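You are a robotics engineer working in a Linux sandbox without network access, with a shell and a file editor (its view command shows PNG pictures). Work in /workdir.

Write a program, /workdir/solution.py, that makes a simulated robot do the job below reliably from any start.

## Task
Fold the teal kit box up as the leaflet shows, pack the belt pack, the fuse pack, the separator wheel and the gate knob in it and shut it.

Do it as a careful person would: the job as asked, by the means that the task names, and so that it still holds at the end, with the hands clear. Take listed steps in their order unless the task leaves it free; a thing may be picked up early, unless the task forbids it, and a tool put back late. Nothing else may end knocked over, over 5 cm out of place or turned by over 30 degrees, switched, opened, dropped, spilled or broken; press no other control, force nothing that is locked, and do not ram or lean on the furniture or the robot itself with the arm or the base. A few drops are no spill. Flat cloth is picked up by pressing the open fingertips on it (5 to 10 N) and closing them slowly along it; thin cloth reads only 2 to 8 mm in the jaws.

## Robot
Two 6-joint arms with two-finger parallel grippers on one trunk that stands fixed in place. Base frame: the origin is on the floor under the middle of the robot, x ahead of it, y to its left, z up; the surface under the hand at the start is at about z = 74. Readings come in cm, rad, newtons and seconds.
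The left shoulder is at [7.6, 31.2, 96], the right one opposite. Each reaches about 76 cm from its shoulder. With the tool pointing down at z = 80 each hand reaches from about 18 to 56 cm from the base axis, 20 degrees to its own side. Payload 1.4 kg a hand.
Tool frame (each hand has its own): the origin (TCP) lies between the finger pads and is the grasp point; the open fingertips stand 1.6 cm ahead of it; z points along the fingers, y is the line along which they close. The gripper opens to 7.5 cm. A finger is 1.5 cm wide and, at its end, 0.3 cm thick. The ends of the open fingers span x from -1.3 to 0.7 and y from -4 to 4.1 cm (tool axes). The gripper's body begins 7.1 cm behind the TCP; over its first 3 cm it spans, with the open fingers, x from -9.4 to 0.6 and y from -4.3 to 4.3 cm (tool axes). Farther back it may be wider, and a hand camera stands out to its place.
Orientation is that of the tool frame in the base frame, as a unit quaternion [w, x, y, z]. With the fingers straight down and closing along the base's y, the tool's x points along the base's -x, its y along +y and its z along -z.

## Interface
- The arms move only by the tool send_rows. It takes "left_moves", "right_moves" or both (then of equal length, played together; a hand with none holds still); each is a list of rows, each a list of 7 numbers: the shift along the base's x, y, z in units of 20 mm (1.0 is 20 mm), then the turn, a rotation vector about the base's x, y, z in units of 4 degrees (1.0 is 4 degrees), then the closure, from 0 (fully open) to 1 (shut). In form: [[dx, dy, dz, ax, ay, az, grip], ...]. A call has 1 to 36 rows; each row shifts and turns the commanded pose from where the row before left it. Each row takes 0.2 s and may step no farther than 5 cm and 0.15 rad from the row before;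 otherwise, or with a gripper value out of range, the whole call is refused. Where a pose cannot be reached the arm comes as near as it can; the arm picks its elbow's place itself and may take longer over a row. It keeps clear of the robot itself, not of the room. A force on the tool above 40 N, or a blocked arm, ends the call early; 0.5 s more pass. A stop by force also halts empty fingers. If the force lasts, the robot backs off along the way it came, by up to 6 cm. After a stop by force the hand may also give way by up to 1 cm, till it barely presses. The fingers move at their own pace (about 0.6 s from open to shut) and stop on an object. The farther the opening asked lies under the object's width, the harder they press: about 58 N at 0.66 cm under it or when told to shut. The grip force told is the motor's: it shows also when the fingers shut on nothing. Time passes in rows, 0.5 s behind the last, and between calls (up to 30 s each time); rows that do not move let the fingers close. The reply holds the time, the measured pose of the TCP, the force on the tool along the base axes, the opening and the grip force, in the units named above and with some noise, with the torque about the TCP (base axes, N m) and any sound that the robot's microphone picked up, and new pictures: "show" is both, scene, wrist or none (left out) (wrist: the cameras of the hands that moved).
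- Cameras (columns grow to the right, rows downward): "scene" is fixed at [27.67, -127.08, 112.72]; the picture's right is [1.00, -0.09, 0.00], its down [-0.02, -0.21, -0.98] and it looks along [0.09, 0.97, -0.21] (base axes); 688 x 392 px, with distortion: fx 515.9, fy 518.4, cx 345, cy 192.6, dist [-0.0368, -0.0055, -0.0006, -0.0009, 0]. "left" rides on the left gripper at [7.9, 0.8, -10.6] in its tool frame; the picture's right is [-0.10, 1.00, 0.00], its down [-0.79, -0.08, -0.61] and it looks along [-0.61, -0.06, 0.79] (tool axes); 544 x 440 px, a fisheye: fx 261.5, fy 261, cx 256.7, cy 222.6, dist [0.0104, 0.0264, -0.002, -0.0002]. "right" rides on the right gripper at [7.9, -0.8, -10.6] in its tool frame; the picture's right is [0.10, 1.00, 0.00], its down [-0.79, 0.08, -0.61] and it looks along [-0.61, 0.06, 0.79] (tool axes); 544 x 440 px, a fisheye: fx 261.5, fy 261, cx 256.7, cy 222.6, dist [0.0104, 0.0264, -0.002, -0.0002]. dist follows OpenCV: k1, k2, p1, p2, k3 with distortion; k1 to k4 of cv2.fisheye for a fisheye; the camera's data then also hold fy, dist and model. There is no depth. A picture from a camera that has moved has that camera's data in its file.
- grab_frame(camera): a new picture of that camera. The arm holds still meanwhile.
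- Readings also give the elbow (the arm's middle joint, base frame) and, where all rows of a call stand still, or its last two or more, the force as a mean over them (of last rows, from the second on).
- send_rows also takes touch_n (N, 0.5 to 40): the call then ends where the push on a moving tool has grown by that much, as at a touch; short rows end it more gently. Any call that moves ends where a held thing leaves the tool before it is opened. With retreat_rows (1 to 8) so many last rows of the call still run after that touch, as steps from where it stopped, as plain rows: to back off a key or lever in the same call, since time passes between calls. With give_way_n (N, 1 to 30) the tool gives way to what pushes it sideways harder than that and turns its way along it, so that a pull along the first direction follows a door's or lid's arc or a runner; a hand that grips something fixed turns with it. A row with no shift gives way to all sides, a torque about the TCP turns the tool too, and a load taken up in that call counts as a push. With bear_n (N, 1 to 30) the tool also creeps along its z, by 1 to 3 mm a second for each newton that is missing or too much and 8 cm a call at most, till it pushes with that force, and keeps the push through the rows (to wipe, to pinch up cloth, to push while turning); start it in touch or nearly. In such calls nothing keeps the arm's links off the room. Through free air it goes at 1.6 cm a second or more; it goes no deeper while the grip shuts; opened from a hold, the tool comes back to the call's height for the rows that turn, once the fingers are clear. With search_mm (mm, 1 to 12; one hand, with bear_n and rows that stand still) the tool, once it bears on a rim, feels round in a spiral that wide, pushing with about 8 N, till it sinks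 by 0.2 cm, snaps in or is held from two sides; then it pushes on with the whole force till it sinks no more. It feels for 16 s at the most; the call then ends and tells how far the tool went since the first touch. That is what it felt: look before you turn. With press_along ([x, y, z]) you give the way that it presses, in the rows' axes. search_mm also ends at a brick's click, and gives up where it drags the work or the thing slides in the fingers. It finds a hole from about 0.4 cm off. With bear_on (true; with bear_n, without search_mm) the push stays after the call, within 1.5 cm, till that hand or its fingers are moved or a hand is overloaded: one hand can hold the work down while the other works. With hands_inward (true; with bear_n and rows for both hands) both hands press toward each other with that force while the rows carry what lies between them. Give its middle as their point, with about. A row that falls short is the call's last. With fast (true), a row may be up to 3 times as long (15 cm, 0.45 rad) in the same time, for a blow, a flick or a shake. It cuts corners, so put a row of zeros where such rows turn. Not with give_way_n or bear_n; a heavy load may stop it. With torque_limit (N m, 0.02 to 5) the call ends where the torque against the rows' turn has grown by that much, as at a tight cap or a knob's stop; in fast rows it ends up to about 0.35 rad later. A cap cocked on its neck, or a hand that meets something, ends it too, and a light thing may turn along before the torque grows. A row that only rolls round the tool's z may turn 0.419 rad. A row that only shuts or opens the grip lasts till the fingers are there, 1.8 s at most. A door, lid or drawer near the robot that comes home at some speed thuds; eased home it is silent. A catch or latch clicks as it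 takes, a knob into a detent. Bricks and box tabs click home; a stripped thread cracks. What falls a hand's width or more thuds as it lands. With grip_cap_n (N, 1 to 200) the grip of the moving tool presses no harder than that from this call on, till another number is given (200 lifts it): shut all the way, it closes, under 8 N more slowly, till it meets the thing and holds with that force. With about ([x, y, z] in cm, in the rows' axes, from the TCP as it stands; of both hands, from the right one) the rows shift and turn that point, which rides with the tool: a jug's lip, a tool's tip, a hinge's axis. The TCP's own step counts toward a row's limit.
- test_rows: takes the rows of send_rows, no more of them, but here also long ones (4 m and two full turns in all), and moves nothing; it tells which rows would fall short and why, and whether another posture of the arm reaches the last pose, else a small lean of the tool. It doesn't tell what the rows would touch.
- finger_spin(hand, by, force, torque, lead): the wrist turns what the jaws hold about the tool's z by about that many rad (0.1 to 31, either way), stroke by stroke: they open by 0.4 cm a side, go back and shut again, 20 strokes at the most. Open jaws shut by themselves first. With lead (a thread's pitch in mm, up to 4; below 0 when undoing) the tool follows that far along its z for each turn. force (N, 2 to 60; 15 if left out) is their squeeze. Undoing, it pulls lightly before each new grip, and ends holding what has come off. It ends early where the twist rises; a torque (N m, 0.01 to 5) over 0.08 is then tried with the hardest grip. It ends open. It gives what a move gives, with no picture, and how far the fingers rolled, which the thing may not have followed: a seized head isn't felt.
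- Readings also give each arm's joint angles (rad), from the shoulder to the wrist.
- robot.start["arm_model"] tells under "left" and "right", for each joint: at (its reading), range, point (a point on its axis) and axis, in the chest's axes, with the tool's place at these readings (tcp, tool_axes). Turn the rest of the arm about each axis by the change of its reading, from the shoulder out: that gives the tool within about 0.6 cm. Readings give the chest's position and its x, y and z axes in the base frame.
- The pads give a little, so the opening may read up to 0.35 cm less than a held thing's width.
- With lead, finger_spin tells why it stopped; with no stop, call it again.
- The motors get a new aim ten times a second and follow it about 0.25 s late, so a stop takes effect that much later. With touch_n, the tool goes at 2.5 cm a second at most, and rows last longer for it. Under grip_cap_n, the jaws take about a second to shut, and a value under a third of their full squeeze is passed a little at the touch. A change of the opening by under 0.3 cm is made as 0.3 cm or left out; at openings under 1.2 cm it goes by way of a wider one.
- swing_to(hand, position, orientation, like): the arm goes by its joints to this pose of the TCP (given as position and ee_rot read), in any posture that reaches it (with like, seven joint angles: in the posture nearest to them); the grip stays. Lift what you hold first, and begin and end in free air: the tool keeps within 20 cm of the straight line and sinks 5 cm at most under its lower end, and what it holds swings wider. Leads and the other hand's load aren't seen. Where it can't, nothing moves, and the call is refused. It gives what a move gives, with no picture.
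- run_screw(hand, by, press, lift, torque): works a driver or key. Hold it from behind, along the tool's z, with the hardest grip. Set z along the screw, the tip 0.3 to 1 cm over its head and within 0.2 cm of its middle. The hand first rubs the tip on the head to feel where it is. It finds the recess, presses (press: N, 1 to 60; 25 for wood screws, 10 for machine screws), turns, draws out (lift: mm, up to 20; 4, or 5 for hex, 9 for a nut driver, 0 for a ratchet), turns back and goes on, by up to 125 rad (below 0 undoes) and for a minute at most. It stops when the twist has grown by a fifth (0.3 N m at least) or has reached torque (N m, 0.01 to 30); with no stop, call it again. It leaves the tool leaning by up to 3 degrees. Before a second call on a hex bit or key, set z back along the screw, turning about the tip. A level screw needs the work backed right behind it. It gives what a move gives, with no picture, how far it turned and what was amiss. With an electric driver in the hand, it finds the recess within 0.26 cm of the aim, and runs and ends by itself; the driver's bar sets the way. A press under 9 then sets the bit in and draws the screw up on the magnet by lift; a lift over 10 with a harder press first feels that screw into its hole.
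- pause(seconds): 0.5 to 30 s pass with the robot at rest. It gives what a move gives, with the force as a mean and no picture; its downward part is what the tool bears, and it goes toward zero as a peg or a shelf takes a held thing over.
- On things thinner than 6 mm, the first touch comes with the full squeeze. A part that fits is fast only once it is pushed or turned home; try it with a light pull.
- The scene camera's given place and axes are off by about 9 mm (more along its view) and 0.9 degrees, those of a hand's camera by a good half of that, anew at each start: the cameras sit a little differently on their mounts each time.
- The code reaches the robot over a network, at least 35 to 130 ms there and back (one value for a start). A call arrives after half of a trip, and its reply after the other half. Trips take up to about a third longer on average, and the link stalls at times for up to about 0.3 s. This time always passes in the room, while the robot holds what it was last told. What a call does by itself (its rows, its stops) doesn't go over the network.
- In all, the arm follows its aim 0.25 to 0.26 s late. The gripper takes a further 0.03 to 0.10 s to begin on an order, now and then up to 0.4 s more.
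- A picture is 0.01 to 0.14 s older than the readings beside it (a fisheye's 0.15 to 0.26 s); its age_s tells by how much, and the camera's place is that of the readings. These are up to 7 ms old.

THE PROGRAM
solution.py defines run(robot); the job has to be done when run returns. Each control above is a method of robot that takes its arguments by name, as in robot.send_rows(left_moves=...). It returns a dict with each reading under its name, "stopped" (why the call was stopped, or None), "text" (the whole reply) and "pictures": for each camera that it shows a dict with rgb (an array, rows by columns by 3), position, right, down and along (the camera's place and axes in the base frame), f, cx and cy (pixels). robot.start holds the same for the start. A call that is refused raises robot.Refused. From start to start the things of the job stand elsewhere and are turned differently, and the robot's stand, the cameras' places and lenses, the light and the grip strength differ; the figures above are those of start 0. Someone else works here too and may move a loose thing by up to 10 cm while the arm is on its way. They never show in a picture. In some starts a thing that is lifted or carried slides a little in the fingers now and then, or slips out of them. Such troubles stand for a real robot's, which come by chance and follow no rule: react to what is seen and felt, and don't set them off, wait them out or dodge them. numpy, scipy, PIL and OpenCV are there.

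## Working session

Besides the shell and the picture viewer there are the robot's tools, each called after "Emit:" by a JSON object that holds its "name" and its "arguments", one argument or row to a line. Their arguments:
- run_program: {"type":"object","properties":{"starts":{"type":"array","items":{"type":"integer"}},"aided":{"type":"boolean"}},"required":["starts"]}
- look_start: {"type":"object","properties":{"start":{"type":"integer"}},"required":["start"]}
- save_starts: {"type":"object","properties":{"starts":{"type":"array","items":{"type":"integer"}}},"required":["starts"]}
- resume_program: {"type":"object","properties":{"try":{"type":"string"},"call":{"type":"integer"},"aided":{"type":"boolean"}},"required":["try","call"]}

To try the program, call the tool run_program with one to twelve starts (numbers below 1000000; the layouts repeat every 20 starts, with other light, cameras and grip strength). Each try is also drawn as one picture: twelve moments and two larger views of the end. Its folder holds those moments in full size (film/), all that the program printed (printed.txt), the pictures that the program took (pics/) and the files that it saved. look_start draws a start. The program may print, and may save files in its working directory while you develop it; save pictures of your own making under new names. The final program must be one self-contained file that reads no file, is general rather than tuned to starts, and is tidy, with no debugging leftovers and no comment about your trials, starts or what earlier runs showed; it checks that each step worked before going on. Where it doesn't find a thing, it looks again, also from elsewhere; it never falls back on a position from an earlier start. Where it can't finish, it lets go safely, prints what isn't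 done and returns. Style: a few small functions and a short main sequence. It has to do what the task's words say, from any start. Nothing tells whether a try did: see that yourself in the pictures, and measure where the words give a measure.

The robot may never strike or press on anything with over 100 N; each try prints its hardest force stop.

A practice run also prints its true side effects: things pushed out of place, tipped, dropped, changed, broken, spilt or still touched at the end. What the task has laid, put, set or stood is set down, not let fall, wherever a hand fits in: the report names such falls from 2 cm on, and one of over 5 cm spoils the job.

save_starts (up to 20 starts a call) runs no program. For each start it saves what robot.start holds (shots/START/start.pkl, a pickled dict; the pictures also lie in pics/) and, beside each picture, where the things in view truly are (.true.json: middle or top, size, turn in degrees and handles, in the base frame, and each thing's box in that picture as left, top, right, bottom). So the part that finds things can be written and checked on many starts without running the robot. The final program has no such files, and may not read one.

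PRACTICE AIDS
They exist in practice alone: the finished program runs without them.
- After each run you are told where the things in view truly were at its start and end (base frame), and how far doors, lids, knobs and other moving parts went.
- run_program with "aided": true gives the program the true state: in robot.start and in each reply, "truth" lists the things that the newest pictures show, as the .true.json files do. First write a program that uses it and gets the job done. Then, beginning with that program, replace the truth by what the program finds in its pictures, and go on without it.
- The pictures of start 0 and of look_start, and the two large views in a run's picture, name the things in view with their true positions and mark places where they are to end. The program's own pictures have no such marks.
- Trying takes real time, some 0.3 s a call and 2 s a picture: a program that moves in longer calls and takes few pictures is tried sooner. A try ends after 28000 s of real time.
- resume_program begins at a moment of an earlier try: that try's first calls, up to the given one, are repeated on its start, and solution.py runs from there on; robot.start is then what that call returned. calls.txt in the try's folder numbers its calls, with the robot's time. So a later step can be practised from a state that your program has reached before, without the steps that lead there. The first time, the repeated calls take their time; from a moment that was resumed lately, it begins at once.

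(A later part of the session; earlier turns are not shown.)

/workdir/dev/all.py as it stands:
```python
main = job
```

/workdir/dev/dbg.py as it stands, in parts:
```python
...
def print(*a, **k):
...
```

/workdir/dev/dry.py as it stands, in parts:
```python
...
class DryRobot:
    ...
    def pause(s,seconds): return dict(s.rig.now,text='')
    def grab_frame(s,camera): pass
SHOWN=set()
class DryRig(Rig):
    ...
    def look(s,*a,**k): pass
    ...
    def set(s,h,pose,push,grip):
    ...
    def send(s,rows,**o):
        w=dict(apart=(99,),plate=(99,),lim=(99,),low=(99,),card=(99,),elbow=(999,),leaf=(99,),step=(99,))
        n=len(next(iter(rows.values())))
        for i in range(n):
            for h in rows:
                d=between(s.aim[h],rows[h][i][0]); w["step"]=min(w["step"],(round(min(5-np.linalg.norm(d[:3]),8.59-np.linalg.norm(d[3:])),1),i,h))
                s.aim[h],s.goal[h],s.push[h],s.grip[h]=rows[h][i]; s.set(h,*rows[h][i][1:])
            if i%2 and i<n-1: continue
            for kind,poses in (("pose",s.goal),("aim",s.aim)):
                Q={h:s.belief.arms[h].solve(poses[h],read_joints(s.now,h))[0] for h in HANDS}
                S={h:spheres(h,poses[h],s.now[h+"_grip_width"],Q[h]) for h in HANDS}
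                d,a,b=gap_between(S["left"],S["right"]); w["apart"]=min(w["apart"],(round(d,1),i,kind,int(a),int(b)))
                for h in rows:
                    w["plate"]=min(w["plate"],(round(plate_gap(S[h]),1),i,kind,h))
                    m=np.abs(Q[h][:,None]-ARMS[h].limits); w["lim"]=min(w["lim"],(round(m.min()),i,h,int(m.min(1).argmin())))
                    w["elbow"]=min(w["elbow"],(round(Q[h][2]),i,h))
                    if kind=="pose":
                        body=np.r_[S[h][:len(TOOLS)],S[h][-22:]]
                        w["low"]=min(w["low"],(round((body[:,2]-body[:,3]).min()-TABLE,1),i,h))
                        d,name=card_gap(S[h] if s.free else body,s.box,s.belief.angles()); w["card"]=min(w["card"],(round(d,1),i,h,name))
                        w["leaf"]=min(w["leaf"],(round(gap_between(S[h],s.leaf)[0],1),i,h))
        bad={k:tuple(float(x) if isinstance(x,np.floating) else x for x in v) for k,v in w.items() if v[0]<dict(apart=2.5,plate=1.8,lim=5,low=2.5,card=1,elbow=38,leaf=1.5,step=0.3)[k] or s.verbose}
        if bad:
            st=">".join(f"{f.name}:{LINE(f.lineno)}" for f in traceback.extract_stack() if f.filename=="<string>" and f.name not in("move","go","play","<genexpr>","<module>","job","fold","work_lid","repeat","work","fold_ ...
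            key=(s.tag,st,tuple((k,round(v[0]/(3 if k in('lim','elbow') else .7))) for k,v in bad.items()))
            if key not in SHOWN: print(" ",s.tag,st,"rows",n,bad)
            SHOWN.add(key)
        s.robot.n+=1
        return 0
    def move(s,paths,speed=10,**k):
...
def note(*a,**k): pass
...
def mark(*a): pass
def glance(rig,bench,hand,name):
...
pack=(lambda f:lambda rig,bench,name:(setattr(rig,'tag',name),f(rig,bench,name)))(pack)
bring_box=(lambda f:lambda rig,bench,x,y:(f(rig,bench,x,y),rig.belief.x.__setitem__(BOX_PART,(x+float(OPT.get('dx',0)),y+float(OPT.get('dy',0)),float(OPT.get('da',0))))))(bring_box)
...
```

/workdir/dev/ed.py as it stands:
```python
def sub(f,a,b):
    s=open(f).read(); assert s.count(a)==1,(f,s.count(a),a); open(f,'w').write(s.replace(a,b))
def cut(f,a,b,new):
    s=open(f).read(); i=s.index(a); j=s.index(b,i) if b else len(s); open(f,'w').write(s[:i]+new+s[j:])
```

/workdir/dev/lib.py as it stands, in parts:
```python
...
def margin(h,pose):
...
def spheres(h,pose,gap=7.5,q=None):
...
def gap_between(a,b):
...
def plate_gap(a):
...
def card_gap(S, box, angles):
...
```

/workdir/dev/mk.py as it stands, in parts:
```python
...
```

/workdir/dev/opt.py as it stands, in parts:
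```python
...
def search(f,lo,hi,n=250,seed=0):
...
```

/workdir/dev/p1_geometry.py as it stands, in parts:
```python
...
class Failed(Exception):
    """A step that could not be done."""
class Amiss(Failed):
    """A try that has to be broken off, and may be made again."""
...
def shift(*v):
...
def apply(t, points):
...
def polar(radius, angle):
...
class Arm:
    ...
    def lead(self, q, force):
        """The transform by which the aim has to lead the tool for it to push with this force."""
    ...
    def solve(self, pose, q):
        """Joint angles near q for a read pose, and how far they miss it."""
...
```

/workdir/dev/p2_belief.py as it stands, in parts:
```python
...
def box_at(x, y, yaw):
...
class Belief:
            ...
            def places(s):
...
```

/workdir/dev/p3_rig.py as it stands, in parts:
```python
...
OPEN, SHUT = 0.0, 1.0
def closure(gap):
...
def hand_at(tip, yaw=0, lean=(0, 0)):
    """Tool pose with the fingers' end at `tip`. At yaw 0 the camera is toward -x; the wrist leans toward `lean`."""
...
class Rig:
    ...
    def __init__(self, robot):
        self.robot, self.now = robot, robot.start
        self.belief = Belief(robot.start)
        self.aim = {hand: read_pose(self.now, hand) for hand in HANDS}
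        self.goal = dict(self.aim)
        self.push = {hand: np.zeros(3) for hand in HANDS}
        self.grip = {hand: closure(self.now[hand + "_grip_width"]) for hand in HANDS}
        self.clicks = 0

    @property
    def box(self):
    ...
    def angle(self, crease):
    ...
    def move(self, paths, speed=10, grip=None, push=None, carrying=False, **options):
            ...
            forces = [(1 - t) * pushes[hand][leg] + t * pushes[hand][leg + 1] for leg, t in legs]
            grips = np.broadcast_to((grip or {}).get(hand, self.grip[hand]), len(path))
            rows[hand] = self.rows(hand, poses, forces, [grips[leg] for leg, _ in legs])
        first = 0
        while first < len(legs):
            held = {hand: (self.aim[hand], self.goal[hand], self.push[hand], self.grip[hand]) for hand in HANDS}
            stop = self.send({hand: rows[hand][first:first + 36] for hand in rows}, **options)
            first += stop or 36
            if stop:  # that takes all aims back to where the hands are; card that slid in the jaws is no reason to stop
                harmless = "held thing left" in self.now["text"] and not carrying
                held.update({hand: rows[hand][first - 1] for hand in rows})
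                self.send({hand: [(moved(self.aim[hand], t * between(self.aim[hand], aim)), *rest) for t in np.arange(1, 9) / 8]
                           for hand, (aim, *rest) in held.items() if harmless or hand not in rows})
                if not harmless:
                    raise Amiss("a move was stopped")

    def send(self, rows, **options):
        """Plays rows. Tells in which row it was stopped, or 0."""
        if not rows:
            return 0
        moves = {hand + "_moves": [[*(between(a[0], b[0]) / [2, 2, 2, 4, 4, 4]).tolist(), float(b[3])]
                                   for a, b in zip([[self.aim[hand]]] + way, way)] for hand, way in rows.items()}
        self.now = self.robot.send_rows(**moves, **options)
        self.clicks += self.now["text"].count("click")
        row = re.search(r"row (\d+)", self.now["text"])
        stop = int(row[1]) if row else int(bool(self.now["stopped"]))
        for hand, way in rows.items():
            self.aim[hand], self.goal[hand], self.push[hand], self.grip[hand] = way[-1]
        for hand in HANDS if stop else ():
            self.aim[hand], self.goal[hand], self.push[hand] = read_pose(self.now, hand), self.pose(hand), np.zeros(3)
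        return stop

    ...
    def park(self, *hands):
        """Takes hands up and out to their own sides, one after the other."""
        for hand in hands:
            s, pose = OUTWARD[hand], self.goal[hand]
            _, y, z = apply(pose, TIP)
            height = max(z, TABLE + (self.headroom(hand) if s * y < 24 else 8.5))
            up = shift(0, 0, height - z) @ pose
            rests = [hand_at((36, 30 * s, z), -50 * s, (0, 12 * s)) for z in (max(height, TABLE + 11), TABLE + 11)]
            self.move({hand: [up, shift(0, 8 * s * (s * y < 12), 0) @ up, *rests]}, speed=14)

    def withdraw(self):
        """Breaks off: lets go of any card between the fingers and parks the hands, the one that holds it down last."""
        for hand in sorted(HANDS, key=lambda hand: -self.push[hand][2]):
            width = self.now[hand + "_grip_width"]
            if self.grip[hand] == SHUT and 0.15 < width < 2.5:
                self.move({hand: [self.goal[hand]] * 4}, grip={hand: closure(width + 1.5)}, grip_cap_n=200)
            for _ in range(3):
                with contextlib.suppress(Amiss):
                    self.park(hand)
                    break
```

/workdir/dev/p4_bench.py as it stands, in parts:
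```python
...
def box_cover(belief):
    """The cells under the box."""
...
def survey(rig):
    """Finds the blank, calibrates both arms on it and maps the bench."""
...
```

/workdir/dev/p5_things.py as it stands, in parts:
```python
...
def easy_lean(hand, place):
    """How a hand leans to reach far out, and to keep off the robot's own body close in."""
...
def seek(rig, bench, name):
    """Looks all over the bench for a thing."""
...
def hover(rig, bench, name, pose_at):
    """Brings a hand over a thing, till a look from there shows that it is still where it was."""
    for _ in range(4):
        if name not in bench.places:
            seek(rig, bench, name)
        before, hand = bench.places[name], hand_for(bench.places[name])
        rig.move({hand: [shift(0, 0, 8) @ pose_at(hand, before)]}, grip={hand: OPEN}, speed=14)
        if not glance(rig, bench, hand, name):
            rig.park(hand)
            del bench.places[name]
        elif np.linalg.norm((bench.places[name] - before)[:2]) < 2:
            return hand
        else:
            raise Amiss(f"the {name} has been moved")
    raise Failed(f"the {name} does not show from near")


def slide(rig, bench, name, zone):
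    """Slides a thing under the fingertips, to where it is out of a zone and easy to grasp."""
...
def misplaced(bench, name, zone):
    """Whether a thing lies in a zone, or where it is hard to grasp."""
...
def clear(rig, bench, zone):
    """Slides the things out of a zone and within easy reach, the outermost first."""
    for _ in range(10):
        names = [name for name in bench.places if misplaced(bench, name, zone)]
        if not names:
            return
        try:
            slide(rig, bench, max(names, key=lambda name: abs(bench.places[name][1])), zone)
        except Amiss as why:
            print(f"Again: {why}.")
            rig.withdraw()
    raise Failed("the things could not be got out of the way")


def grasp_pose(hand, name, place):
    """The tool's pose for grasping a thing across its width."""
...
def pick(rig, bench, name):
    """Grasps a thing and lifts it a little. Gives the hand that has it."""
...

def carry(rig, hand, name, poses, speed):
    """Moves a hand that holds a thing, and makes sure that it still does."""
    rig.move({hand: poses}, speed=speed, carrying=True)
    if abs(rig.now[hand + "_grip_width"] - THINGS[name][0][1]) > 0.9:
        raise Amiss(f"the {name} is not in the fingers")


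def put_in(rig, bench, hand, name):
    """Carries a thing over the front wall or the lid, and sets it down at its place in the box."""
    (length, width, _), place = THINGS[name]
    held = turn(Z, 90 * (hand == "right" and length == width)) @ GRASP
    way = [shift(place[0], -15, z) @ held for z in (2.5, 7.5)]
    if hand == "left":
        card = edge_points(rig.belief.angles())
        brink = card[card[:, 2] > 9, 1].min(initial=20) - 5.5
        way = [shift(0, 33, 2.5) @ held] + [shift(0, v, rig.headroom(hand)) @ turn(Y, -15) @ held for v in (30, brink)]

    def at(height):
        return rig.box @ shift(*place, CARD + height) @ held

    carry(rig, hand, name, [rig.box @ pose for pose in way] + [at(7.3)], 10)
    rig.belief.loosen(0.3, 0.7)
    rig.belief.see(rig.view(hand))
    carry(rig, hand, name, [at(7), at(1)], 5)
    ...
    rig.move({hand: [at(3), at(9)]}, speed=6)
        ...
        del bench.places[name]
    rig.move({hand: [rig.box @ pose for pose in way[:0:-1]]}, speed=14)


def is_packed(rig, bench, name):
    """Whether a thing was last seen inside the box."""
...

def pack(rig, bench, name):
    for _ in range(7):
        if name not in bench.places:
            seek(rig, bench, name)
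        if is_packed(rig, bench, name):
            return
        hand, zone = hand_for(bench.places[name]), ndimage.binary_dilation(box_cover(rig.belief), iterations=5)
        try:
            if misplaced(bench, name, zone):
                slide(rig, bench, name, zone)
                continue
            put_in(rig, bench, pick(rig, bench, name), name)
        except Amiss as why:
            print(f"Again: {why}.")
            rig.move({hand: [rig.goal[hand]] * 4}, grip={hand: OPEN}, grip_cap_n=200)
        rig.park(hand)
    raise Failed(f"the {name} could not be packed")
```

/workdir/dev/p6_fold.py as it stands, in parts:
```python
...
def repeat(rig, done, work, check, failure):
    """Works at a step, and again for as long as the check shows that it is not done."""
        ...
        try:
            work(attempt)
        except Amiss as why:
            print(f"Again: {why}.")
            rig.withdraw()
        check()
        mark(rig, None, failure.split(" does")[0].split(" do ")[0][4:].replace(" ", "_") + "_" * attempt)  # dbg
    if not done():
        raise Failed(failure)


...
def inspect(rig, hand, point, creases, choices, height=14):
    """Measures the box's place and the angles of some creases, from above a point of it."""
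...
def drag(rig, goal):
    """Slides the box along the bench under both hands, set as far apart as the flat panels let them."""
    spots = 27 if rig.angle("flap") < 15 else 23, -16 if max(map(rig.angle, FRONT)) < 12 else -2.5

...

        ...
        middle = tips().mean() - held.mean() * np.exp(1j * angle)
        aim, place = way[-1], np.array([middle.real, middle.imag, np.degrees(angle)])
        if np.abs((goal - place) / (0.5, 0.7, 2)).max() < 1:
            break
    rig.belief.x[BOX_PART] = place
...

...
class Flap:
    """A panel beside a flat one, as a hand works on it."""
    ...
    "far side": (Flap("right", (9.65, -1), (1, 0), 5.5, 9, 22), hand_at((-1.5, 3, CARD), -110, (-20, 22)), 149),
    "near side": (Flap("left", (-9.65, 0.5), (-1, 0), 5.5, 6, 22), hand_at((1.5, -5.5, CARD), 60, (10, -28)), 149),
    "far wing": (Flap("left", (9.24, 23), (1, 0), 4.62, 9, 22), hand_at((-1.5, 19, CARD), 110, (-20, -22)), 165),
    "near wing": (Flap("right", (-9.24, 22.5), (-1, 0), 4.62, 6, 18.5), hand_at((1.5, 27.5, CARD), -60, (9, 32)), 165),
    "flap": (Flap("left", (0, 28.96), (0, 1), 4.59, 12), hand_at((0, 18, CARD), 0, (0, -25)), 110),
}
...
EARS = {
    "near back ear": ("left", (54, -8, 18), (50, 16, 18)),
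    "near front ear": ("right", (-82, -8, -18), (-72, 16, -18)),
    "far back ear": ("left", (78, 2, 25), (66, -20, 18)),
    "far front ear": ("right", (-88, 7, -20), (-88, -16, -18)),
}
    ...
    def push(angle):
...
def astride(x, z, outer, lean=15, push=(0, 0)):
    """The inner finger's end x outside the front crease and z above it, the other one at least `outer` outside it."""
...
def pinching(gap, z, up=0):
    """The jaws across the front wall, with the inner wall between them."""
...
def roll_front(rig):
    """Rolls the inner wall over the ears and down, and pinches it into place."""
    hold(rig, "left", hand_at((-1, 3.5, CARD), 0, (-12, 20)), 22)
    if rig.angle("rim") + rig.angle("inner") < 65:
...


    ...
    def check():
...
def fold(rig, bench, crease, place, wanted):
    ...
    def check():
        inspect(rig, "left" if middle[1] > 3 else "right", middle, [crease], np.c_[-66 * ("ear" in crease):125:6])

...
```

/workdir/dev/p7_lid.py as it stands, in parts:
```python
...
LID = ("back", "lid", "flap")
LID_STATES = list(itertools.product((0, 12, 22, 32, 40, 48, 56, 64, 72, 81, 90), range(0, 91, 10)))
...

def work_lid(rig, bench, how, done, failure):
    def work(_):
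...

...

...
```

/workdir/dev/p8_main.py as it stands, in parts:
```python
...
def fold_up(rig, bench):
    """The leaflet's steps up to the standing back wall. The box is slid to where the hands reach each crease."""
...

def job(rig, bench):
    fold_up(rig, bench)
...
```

```bash
cd /workdir/dev; cp p*.py old/; cat > /tmp/e.py <<'EOF'
from ed import *
f='p6_fold.py'
sub(f,'("ear" in crease)','(crease in EARS)')
cut(f,'    "near side": (Flap(','    "flap": (Flap','''    "near side": (Flap("left", (-9.65, 1), (-1, 0), 5.5, 6, 23), hand_at((3, -5, CARD), 45, (0, -38)), 149),
    "far wing": (Flap("left", (9.24, 22.8), (1, 0), 4.62, 9, 26), hand_at((-2.5, 17.8, CARD), 125, (-11, -34)), 165),
    "near wing": (Flap("right", (-9.24, 21.6), (-1, 0), 4.62, 6, 19), hand_at((2.5, 27.7, CARD), -15, (-7, 40)), 165),
''')
sub(f,'''        try:
            work(attempt)
        except Amiss as why:
            print(f"Again: {why}.")
            rig.withdraw()
        check()
''','''        with rig.trying():
            work(attempt)
        with rig.trying():
            check()
''')
f='p3_rig.py'
sub(f,'''        self.clicks = 0

    @property''','''        self.adrift = set()  # the hands whose aim is only roughly known, since a move ended early
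        self.clicks = 0

    @property''')
sub(f,'''            if stop:  # that takes''','''            if stop and not self.now["stopped"]:
                raise Amiss("a pose could not be reached")
            if stop:  # that takes''')
sub(f,'''Tells in which row it was stopped, or 0.''','''Tells in which row it was stopped or fell short, or 0.''')
sub(f,'''= way[-1]
        for hand in HANDS if stop else ():
''','''= way[stop - 1]
        self.adrift.update(HANDS if stop else ())
        for hand in HANDS if self.now["stopped"] else ():
''')
sub(f,'''*rests]}, speed=14)
''','''*rests]}, speed=14)
            if hand in self.adrift:
                self.adrift.remove(hand)
                self.now = self.robot.swing_to(
                    hand=hand, position=self.aim[hand][:3, 3].tolist(), like=list(self.now[hand + "_joint angles"]),
                    orientation=np.roll(Rotation.from_matrix(self.aim[hand][:3, :3]).as_quat(), 1).tolist())
                note(self, "resync", [hand])  # dbg
''')
cut(f,'    def withdraw(self):',None,'''    def withdraw(self):
        """Breaks off: lets go of any card between the fingers and parks the hands, the one that holds it down last."""
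        hands = sorted(HANDS, key=lambda hand: -self.push[hand][2])
        for hand in hands * 3:
            with contextlib.suppress(Amiss):
                width = self.now[hand + "_grip_width"]
                if self.grip[hand] == SHUT and 0.15 < width < 2.5:
                    self.move({hand: [self.goal[hand]] * 4}, grip={hand: closure(width + 1.5)}, grip_cap_n=200)
                if hand in hands:
                    self.park(hand)
                    hands.remove(hand)

    @contextlib.contextmanager
    def trying(self):
        """Withdraws the hands from a try that goes amiss."""
        try:
            yield
        except Amiss as why:
            print(f"Again: {why}.")
            self.withdraw()
''')
f='p5_things.py'
sub(f,'''        try:
            slide(rig, bench, max(names, key=lambda name: abs(bench.places[name][1])), zone)
        except Amiss as why:
            print(f"Again: {why}.")
            rig.withdraw()
''','''        with rig.trying():
            slide(rig, bench, max(names, key=lambda name: abs(bench.places[name][1])), zone)
''')
cut(f,'def carry(rig','def put_in(','''def holds(rig, hand, name):
    return rig.grip[hand] == SHUT and abs(rig.now[hand + "_grip_width"] - THINGS[name][0][1]) < 0.9


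def carry(rig, hand, name, poses, speed):
    """Moves a hand that holds a thing, and makes sure that it still does."""
    rig.move({hand: poses}, speed=speed, carrying=True)
    if not holds(rig, hand, name):
        raise Amiss(f"the {name} is not in the fingers")


def set_down(rig, hand, name, pose):
    """Lowers a thing from above a pose of the hand till it rests, and lets go of it."""
    def at(height):
        return shift(0, 0, height) @ pose

    carry(rig, hand, name, [at(7), at(1)], 5)
    rig.move({hand: [at(-0.3)]}, speed=2, push={hand: -2 * Z})
    note(rig, f"set {rig.now[hand + '_grip_width']}", [hand])  # dbg
    rig.move({hand: [at(0)] * 4}, grip={hand: closure(THINGS[name][0][1] + 1.2)}, grip_cap_n=200)
    rig.move({hand: [at(3), at(9)]}, speed=6)
    rig.move({hand: [at(11)]}, grip={hand: OPEN})


''')
cut(f,'''
    def at(height):
        return rig.box @ shift(*place''','    if not glance(rig, bench, hand, name):\n        del','''    carry(rig, hand, name, [rig.box @ pose for pose in [*way, shift(*place, 7.5) @ held]], 10)
    rig.look(hand)
    set_down(rig, hand, name, rig.box @ shift(*place, CARD) @ held)
''')
cut(f,'def pack(rig',None,'''def pack(rig, bench, name):
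    """Gets a thing into the box. After a mishap it goes back on the bench, if it is still held, and the box is looked at."""
    for _ in range(8):
        if name not in bench.places:
            seek(rig, bench, name)
        if is_packed(rig, bench, name):
            return
        before, zone = bench.places[name], ndimage.binary_dilation(box_cover(rig.belief), iterations=5)
        with rig.trying():
            if misplaced(bench, name, zone):
                slide(rig, bench, name, zone)
            else:
                put_in(rig, bench, pick(rig, bench, name), name)
            continue
        for hand in HANDS:
            if holds(rig, hand, name):
                with rig.trying():
                    set_down(rig, hand, name, grasp_pose(hand, name, before))
                    rig.park(hand)
        inspect_lid(rig)
    raise Failed(f"the {name} could not be packed")
''')
sub(f,'''way[:0:-1]]}, speed=14)
''','''way[:0:-1]]}, speed=14)
    rig.park(hand)
''')
f='p7_lid.py'
cut(f,'def work_lid(',None,'''def inspect_lid(rig):
    inspect(rig, "right", (2, -8), LID, [(90, 90, 90)] + [(*state, rig.angle("flap")) for state in LID_STATES], 22)


def work_lid(rig, bench, how, done, failure):
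    def work(_):
        if rig.angle("back") < 12:
            bring_box(rig, bench, 38, -4)
        how(rig)

    repeat(rig, done, work, lambda: inspect_lid(rig), failure)
''')
EOF
python3 /tmp/e.py; sed -i 's/dict(apart=2.5,/dict(apart=4,/' dry.py; ./dry.py 2 | cut -c1-200; ./dry.py 12 -dx=7 -da=3 | cut -c1-200 | grep -i "near"
```

```text
start 2
   slid fuse pack to [37. 52.]
   slid separator wheel to [ 38. -37.]
   slid gate knob to [ 51. -37.]
  near side fold_flap:200>lift:140 rows 9 {'apart': (3.5, 8, 'aim', 82, 90)}
  near side fold_flap:200>lift:144 rows 9 {'apart': (3.7, 0, 'aim', 82, 90)}
  near side fold_flap:202>bend:150 rows 14 {'apart': (3.6, 10, 'aim', 82, 90)}
  near side fold_flap:202>bend:168 rows 13 {'apart': (3.5, 12, 'aim', 82, 90)}
  near side fold_flap:205>park:166 rows 17 {'apart': (3.2, 0, 'aim', 82, 89)}
  roll_front roll_front:282 rows 13 {'apart': (3.6, 10, 'pose', 82, 82)}
  roll_front roll_front:289 rows 4 {'apart': (3.7, 0, 'pose', 82, 82)}
  near wing fold_flap:196>enter:31 rows 16 {'apart': (2.5, 15, 'aim', 89, 82)}
  near wing fold_flap:200>lift:131 rows 4 {'apart': (3.2, 0, 'aim', 89, 82)}
  near wing fold_flap:200>lift:135 rows 15 {'apart': (3.9, 14, 'aim', 15, 42)}
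  near wing fold_flap:200>lift:140 rows 6 {'apart': (2.2, 5, 'aim', 90, 82)}
  near wing fold_flap:200>lift:144 rows 8 {'apart': (2.5, 0, 'aim', 90, 82)}
  near wing fold_flap:202>bend:150 rows 14 {'apart': (2.5, 10, 'aim', 91, 82)}
  near wing fold_flap:202>bend:154 rows 2 {'apart': (3.9, 0, 'aim', 90, 82)}
  near wing fold_flap:202>bend:168 rows 12 {'apart': (2.3, 11, 'aim', 90, 82)}
  near wing fold_flap:205>park:166 rows 18 {'apart': (1.8, 0, 'aim', 89, 82)}
  raise_back raise_back:55>hold:38 rows 1 {'card': (0.7, 0, 'right', 'front')}
  raise_back raise_back:57>lift_lid:32 rows 1 {'card': (-0.3, 0, 'left', 'flap')}
  raise_back raise_back:57>lift_lid:34 rows 31 {'lim': (1, 30, 'left', 3)}
  raise_back raise_back:57>lift_lid:36 rows 16 {'lim': (3, 0, 'left', 3)}
  raise_back raise_back:62>park:166 rows 19 {'card': (0.5, 0, 'right', 'front')}
  raise_back raise_back:61 rows 22 {'card': (-0.9, 4, 'left', 'flap')}
  tuck_flap tuck_flap:80>hold:38 rows 1 {'card': (0.7, 0, 'right', 'front')}
  tuck_flap tuck_flap:81>push_lid:49 rows 34 {'card': (-1.1, 22, 'left', 'flap')}
  tuck_flap tuck_flap:107>park:166 rows 11 {'card': (0.9, 0, 'right', 'lid')}
  calls 418
  near side fold_flap:198>hold:37>enter:31 rows 11 {'elbow': (35, 10, 'right')}
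  near side fold_flap:198>hold:38 rows 4 {'elbow': (35, 0, 'right')}
  near side fold_flap:198>hold:39>press:146 rows 6 {'elbow': (35, 2, 'right')}
  near side fold_flap:196>enter:31 rows 16 {'apart': (3.0, 15, 'pose', 82, 90)}
  near side fold_flap:200>lift:131 rows 4 {'apart': (2.6, 0, 'pose', 82, 90)}
  near side fold_flap:200>lift:132>press:146 rows 4 {'apart': (3.3, 0, 'aim', 82, 90)}
  near side fold_flap:200>lift:135 rows 15 {'apart': (2.5, 14, 'aim', 71, 14)}
  near side fold_flap:200>lift:140 rows 9 {'apart': (1.7, 8, 'aim', 59, 2)}
  near side fold_flap:200>lift:144 rows 9 {'apart': (2.2, 0, 'aim', 71, 14)}
  near side fold_flap:202>bend:149 rows 4 {'apart': (2.8, 0, 'aim', 82, 90)}
  near side fold_flap:202>bend:150 rows 14 {'apart': (1.8, 10, 'aim', 71, 14), 'elbow': (37, 10, 'left')}
  near side fold_flap:202>bend:154 rows 2 {'apart': (2.7, 0, 'aim', 82, 91)}
  near side fold_flap:202>bend:159 rows 3 {'apart': (2.7, 0, 'aim', 82, 91)}
  near side fold_flap:202>bend:161 rows 2 {'apart': (2.9, 0, 'aim', 82, 91)}
  near side fold_flap:202>bend:168 rows 13 {'apart': (2.4, 8, 'aim', 82, 91), 'elbow': (36, 10, 'left')}
  near side fold_flap:205>park:166 rows 18 {'apart': (3.4, 0, 'pose', 82, 91)}
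  near side fold_flap:205>park:166 rows 20 {'elbow': (36, 6, 'right')}
  near back ear fold_ear:222>hold:37>enter:31 rows 11 {'elbow': (37, 10, 'right')}
  near back ear fold_ear:222>hold:38 rows 4 {'elbow': (37, 0, 'right')}
  near back ear fold_ear:222>hold:39>press:146 rows 4 {'elbow': (36, 0, 'right')}
  near back ear fold_ear:227 rows 30 {'elbow': (35, 22, 'left')}
  near back ear fold_ear:229 rows 16 {'elbow': (37, 2, 'left')}
  near back ear fold_ear:230>park:166 rows 17 {'elbow': (37, 0, 'right')}
  near front ear fold_ear:222>hold:37>enter:31 rows 11 {'elbow': (37, 10, 'left')}
  near front ear fold_ear:222>hold:38 rows 4 {'elbow': (37, 3, 'left')}
  near front ear fold_ear:222>hold:39>press:146 rows 4 {'elbow': (37, 0, 'left')}
  near front ear fold_ear:230>park:166 rows 19 {'elbow': (36, 8, 'left')}
  near wing fold_flap:198>hold:37>enter:31 rows 10 {'elbow': (35, 9, 'left')}
  near wing fold_flap:198>hold:38 rows 4 {'elbow': (36, 2, 'left')}
  near wing fold_flap:196>enter:31 rows 16 {'apart': (3.1, 15, 'pose', 90, 82)}
  near wing fold_flap:200>lift:131 rows 4 {'apart': (2.8, 0, 'pose', 90, 82)}
  near wing fold_flap:200>lift:132>press:146 rows 4 {'apart': (3.6, 0, 'aim', 90, 82)}
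  near wing fold_flap:200>lift:135 rows 15 {'apart': (2.5, 14, 'aim', 91, 82)}
  near wing fold_flap:200>lift:140 rows 6 {'apart': (1.9, 5, 'aim', 12, 35), 'elbow': (37, 4, 'right')}
  near wing fold_flap:200>lift:144 rows 8 {'apart': (2.5, 0, 'aim', 12, 42), 'elbow': (36, 4, 'right')}
  near wing fold_flap:202>bend:149 rows 4 {'apart': (3.0, 0, 'aim', 90, 82)}
  near wing fold_flap:202>bend:150 rows 14 {'apart': (2.5, 6, 'aim', 91, 82), 'elbow': (36, 6, 'right')}
  near wing fold_flap:202>bend:154 rows 2 {'apart': (2.8, 0, 'aim', 91, 82)}
  near wing fold_flap:202>bend:159 rows 3 {'apart': (2.8, 0, 'aim', 91, 82)}
  near wing fold_flap:202>bend:161 rows 4 {'apart': (3.0, 0, 'aim', 91, 82)}
  near wing fold_flap:202>bend:161 rows 1 {'apart': (3.2, 0, 'pose', 91, 82)}
  near wing fold_flap:202>bend:168 rows 12 {'apart': (2.7, 8, 'aim', 91, 82), 'elbow': (36, 8, 'right')}
  near wing fold_flap:205>park:166 rows 18 {'apart': (3.8, 0, 'pose', 91, 82), 'elbow': (36, 0, 'right')}
  near wing fold_flap:205>park:166 rows 20 {'elbow': (35, 6, 'left')}
  near wing bring_box:105>drag:75>press:146 rows 3 {'card': (0.0, 2, 'right', 'front')}
  near wing bring_box:105>drag:79 rows 18 {'card': (0.3, 0, 'right', 'front')}Traceback (most recent call last):
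  File "/tmp/e.py", line 1, in <module>
    from ed import *
ModuleNotFoundError: No module named 'ed'
```

```bash
cd /workdir/dev; PYTHONPATH=. python3 /tmp/e.py && ./dry.py 2 | cut -c1-200 | grep -v "raise_back\|tuck_flap\|slid"; ./dry.py 12 -dx=7 -da=3 | cut -c1-200 | grep -i "near\|FAIL" | grep -v "{'elbow': (3[5-9], [0-9]*, '[a-z]*')}"; ./dry.py 2 -dx=-1.2 -da=-4 -dy=2 | cut -c1-200 | grep "side\|wing\|FAIL"
```

```text
start 2
  roll_front roll_front:280 rows 13 {'apart': (3.6, 10, 'pose', 82, 82)}
  roll_front roll_front:287 rows 4 {'apart': (3.7, 0, 'pose', 82, 82)}
  calls 418
  near side fold_flap:196>hold:37>press:150 rows 6 {'low': (2.4, 5, 'right'), 'elbow': (36, 0, 'right')}
  near side fold_flap:196>hold:37>press:150 rows 3 {'low': (2.4, 0, 'right')}
  near wing bring_box:103>drag:73>press:150 rows 3 {'card': (0.0, 2, 'right', 'front')}
  near wing bring_box:103>drag:77 rows 18 {'card': (0.3, 0, 'right', 'front')}
  roll_front roll_front:275>stand_sides:238 rows 16 {'plate': (1.2, 15, 'aim', 'right')}
  roll_front roll_front:275>stand_sides:239 rows 6 {'plate': (1.7, 0, 'aim', 'right')}
```

```bash
cd /workdir/dev; cat > t33.py <<'EOF'
from opt import *
import sys
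A={c:90 for c in CREASES if c not in("back","lid","flap","near wing","far wing","front","rim","inner")}
K=[astride(*polar(11.43, 90) + (0.3, -2.4), 0.7, push=(-3, 0))]+[astride(*polar(2.4 + a / 100, a) + (0, 5.6), 2, push=polar(3, a + 90)) for a in (120,150,180)]
K+=[astride(*polar(3.4, a) + (-0.68, 5.49) - polar(0.3, a + 90), outer, lean, (0, -4)) for a, outer, lean in ((195, 1.5, 15), (225, 0.7, 7.5))]+[pinching(3.3, 2), pinching(3.2, 1.3),pinching(.5,2.1,2),pinching(.9,1,-20),pinching(1,8)]
def f(p,verbose=False):
    H=hand_at((p[0],p[1],CARD),p[2],(p[3],p[4])); out=[]
    for pl in [(34.8,-9,4),(38.2,-11,-4),(36,-7,-4)]:
        B=box_at(*pl); m,q=margin("left",B@H)
        if m<0: return m-20
        SH=spheres("left",B@H,0,q); low=lambda S:(S[:22,2]-S[:22,3]).min()-TABLE
        sc=dict(hlim=(m-6)/2,hplate=plate_gap(SH)-1.5,hlow=2*(low(SH)-2.5),helbow=(q[2]-40)/2,hcard=2*(card_gap(SH,B,A)[0]-0.8))
        for i,(pose,g,push) in enumerate(K):
            m,q=margin("right",B@pose)
            P=ARMS["right"].lead(q,B[:3,:3]@np.array(push,float))@B@pose
            sc["apart%d"%i]=gap_between(spheres("right",P,7.5*(1-g),ARMS["right"].solve(P,q)[0]),SH)[0]-4
        out+=[(v,k,pl) for k,v in sc.items()]
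    if verbose: print([(round(float(v),1),k,pl) for v,k,pl in sorted(out)[:7]])
    return min(out)[0]
f([-1,3.5,0,-12,20],True)
search(f,[-3,1,-60,-25,10],[3,6,100,10,38],300,int(sys.argv[1]))
EOF
python3 t33.py 1 > /tmp/a1.txt & python3 t33.py 2 > /tmp/a2.txt; wait; cut -c1-250 /tmp/a1.txt /tmp/a2.txt
```

```text
[(-1.1, 'apart6', (36, -7, -4)), (-1.1, 'apart7', (36, -7, -4)), (-0.4, 'apart6', (34.8, -9, 4)), (-0.3, 'apart7', (34.8, -9, 4)), (-0.3, 'apart6', (38.2, -11, -4)), (-0.3, 'apart7', (38.2, -11, -4)), (0.0, 'apart10', (34.8, -9, 4))]
2.26 [-0.1  6.  58.1 -6.7 28.4]
[(2.3, 'hcard', (36, -7, -4)), (2.3, 'hcard', (34.8, -9, 4)), (2.3, 'hcard', (38.2, -11, -4)), (2.3, 'hlow', (34.8, -9, 4)), (2.3, 'hlow', (36, -7, -4)), (2.3, 'hlow', (38.2, -11, -4)), (2.5, 'apart6', (34.8, -9, 4))]
[(-1.1, 'apart6', (36, -7, -4)), (-1.1, 'apart7', (36, -7, -4)), (-0.4, 'apart6', (34.8, -9, 4)), (-0.3, 'apart7', (34.8, -9, 4)), (-0.3, 'apart6', (38.2, -11, -4)), (-0.3, 'apart7', (38.2, -11, -4)), (0.0, 'apart10', (34.8, -9, 4))]
2.42 [-0.4  6.  53.9 -2.4 27.4]
[(2.4, 'hcard', (38.2, -11, -4)), (2.4, 'hcard', (36, -7, -4)), (2.4, 'hcard', (34.8, -9, 4)), (2.4, 'apart6', (34.8, -9, 4)), (2.4, 'apart6', (36, -7, -4)), (2.4, 'apart6', (38.2, -11, -4)), (2.4, 'apart7', (38.2, -11, -4))]
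```

```bash
cd /workdir/dev; python3 - <<'EOF'
from ed import *
f='p6_fold.py'
sub(f,'hand_at((-1, 3.5, CARD), 0, (-12, 20))','hand_at((-0.3, 4.6, CARD), 55, (-5, 27))')
sub(f,'< 12 else -2.5','< 12 else -0.5')
cut('p8_main.py','def job(',None,'''def shut(rig, bench):
    work_lid(rig, bench, tuck_flap, lambda: min(map(rig.angle, LID)) > 82, "the lid does not stay shut")


def job(rig, bench):  # dbg
    fold_up(rig, bench)  # dbg
    for name in THINGS:  # dbg
        pack(rig, bench, name)  # dbg
        mark(rig, bench, name[:4])  # dbg
    shut(rig, bench)  # dbg


def run(robot):
    rig = Rig(robot)
    left = ["fold the box", *(f"pack the {name}" for name in THINGS), "shut the lid"]
    try:
        bench = survey(rig)
        fold_up(rig, bench)
        left.pop(0)
        for name in THINGS:
            pack(rig, bench, name)
            left.pop(0)
        shut(rig, bench)
        print("The box is folded, packed and shut.")
    except Exception as why:
        print(f"Giving up: {why}. Not done: {', '.join(left)}.")
        with contextlib.suppress(Failed, robot.Refused):
            rig.withdraw()
''')
sub('dry.py','''    def grab_frame''','''    def swing_to(s,**k): return s.rig.now
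    def grab_frame''')
EOF
sed -i 's/dict(apart=4,/dict(apart=4.5,/' dry.py; ./dry.py 2 -dy=2 -da=-4| cut -c1-200 | grep -v "slid";  ./dry.py 12 -dx=7 -da=3 | cut -c1-200 | grep -i "drag\|FAIL"; ./mk.py all.py; grep -n "^def run" ../solution.py
```

```text
start 2
  roll_front roll_front:275>stand_sides:238 rows 16 {'apart': (4.4, 8, 'pose', 21, 71)}
  roll_front roll_front:275>stand_sides:239 rows 6 {'apart': (4.1, 5, 'pose', 21, 50)}
  roll_front roll_front:275>stand_sides:242 rows 11 {'apart': (4.1, 0, 'pose', 21, 50)}
  raise_back raise_back:55>hold:36 rows 1 {'card': (0.7, 0, 'right', 'front')}
  raise_back raise_back:57>lift_lid:32 rows 1 {'card': (-0.3, 0, 'left', 'flap')}
  raise_back raise_back:57>lift_lid:34 rows 31 {'lim': (1, 30, 'left', 3)}
  raise_back raise_back:57>lift_lid:36 rows 16 {'lim': (3, 0, 'left', 3)}
  raise_back raise_back:62>park:170 rows 22 {'card': (0.5, 0, 'right', 'front')}
  raise_back raise_back:61 rows 22 {'card': (-0.9, 4, 'left', 'flap')}
  tuck_flap shut:20>tuck_flap:80>hold:36 rows 1 {'card': (0.7, 0, 'right', 'front')}
  tuck_flap shut:20>tuck_flap:81>push_lid:49 rows 34 {'card': (-1.1, 22, 'left', 'flap')}
  tuck_flap shut:20>tuck_flap:107>park:170 rows 13 {'card': (0.9, 0, 'right', 'lid')}
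  calls 468
  near wing bring_box:103>drag:71 rows 4 {'card': (0.9, 3, 'right', 'inner')}
  near wing bring_box:103>drag:73>press:150 rows 3 {'card': (-0.2, 2, 'right', 'inner')}
  near wing bring_box:103>drag:77 rows 18 {'card': (0.1, 0, 'right', 'inner')}
1496:def run(robot):
1608:def run(robot):
```

```bash
cd /workdir/dev; cat > t34.py <<'EOF'
from opt import *
A={c:90 for c in CREASES if c not in("back","lid","flap")}; A["near wing"]=A["far wing"]=100
for v,yaw,ly in [(-2.5,25,-12),(-.5,25,-12),(-2.5,25,0),(-1.5,25,-4),(-2.5,0,-6),(-1.5,0,-12),(-2.5,-10,-12),(-1.5,-20,-10),(-1.5,10,-4)]:
    out=[]
    for pl in [(35,-9,0),(39,-9,-4),(39,-4,4),(44,-10,0),(49.5,-10.5,4),(49.5,-8.5,-4)]:
        B=box_at(*pl); l,r=apply(B,[(0,23,CARD),(0,v,CARD)])
        L=hand_at(l,-45,easy_lean("left",l)+(0,15)); R=hand_at(r,yaw,easy_lean("right",r)+(0,ly))
        m,q=margin("right",R); S=spheres("right",R,0,q)
        out.append("%4.1f %3.0f %3.0f %4.1f %4.1f"%(card_gap(S,B,A)[0],m,q[2],plate_gap(S),gap_between(S,spheres("left",L,0))[0]))
    print((v,yaw,ly),' | '.join(out))
EOF
python3 t34.py
```

```text
(-2.5, 25, -12)  2.2  58 109  7.9 13.4 |  2.3  52  98 11.8 13.2 |  2.2  49  90 12.1 13.7 |  2.3  45  83 16.9 13.4 |  1.8  49  77 21.0 14.9 |  1.8  51  77 20.6 14.9
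(-0.5, 25, -12)  2.2  57 107  7.9 11.4 |  2.3  51  95 11.9 11.2 |  2.2  49  88 11.9 11.8 |  2.5  47  83 16.6 11.6 |  1.6  51  77 20.7 13.1 |  1.4  53  77 20.5 13.1
(-2.5, 25, 0)  1.9  49 101  8.0 11.0 |  2.0  44  90 11.8 11.0 |  1.8  38  79 12.2 11.1 |  2.0  36  75 16.9 11.0 |  3.0  41  69 20.9 12.3 |  2.8  42  68 20.5 12.5
(-1.5, 25, -4)  2.0  51 103  8.0 10.9 |  2.1  46  91 11.9 10.7 |  1.9  41  81 12.1 11.0 |  2.2  40  77 16.7 11.0 |  2.5  45  72 20.8 12.4 |  2.3  46  71 20.4 12.4
(-2.5, 0, -6)  1.5  54 107  7.2 14.7 |  1.5  49  96 11.1 14.6 |  1.6  45  87 11.4 14.6 |  1.6  41  80 16.1 14.7 |  2.4  46  74 20.2 16.0 |  2.4  47  74 19.7 16.4
(-1.5, 0, -12)  1.3  58 109  7.2 15.0 |  1.3  53  98 11.1 15.0 |  1.4  50  90 11.3 15.0 |  1.5  46  84 16.0 15.2 |  1.9  50  77 20.1 16.4 |  1.8  52  78 19.7 16.9
(-2.5, -10, -12)  1.1  59 112  7.4 16.5 |  1.1  53 100 11.2 16.6 |  0.6  51  93 11.5 16.5 |  1.1  46  85 16.3 16.6 |  0.6  50  78 20.3 17.8 |  1.2  52  79 19.8 18.4
(-1.5, -20, -10)  1.0  58 111  7.7 15.7 |  1.2  53 100 11.6 15.7 |  0.7  50  92 11.8 15.5 |  1.0  46  86 16.5 15.8 |  0.5  51  79 20.5 16.8 |  1.1  53  79 20.1 17.5
(-1.5, 10, -4)  1.6  52 103  7.4 12.3 |  1.6  46  92 11.2 12.1 |  1.6  42  82 11.4 12.5 |  1.8  40  78 16.1 12.4 |  2.7  45  72 20.2 13.8 |  2.5  46  72 19.8 14.0
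```

```bash
cd /workdir/dev; python3 - <<'EOF'
from ed import *
sub('p6_fold.py','< 12 else -0.5','< 12 else -2.5')
EOF
./mk.py all.py; ./dry.py 5 10 | grep -i "fail\|calls"
```

```text
  calls 421
  calls 411
```

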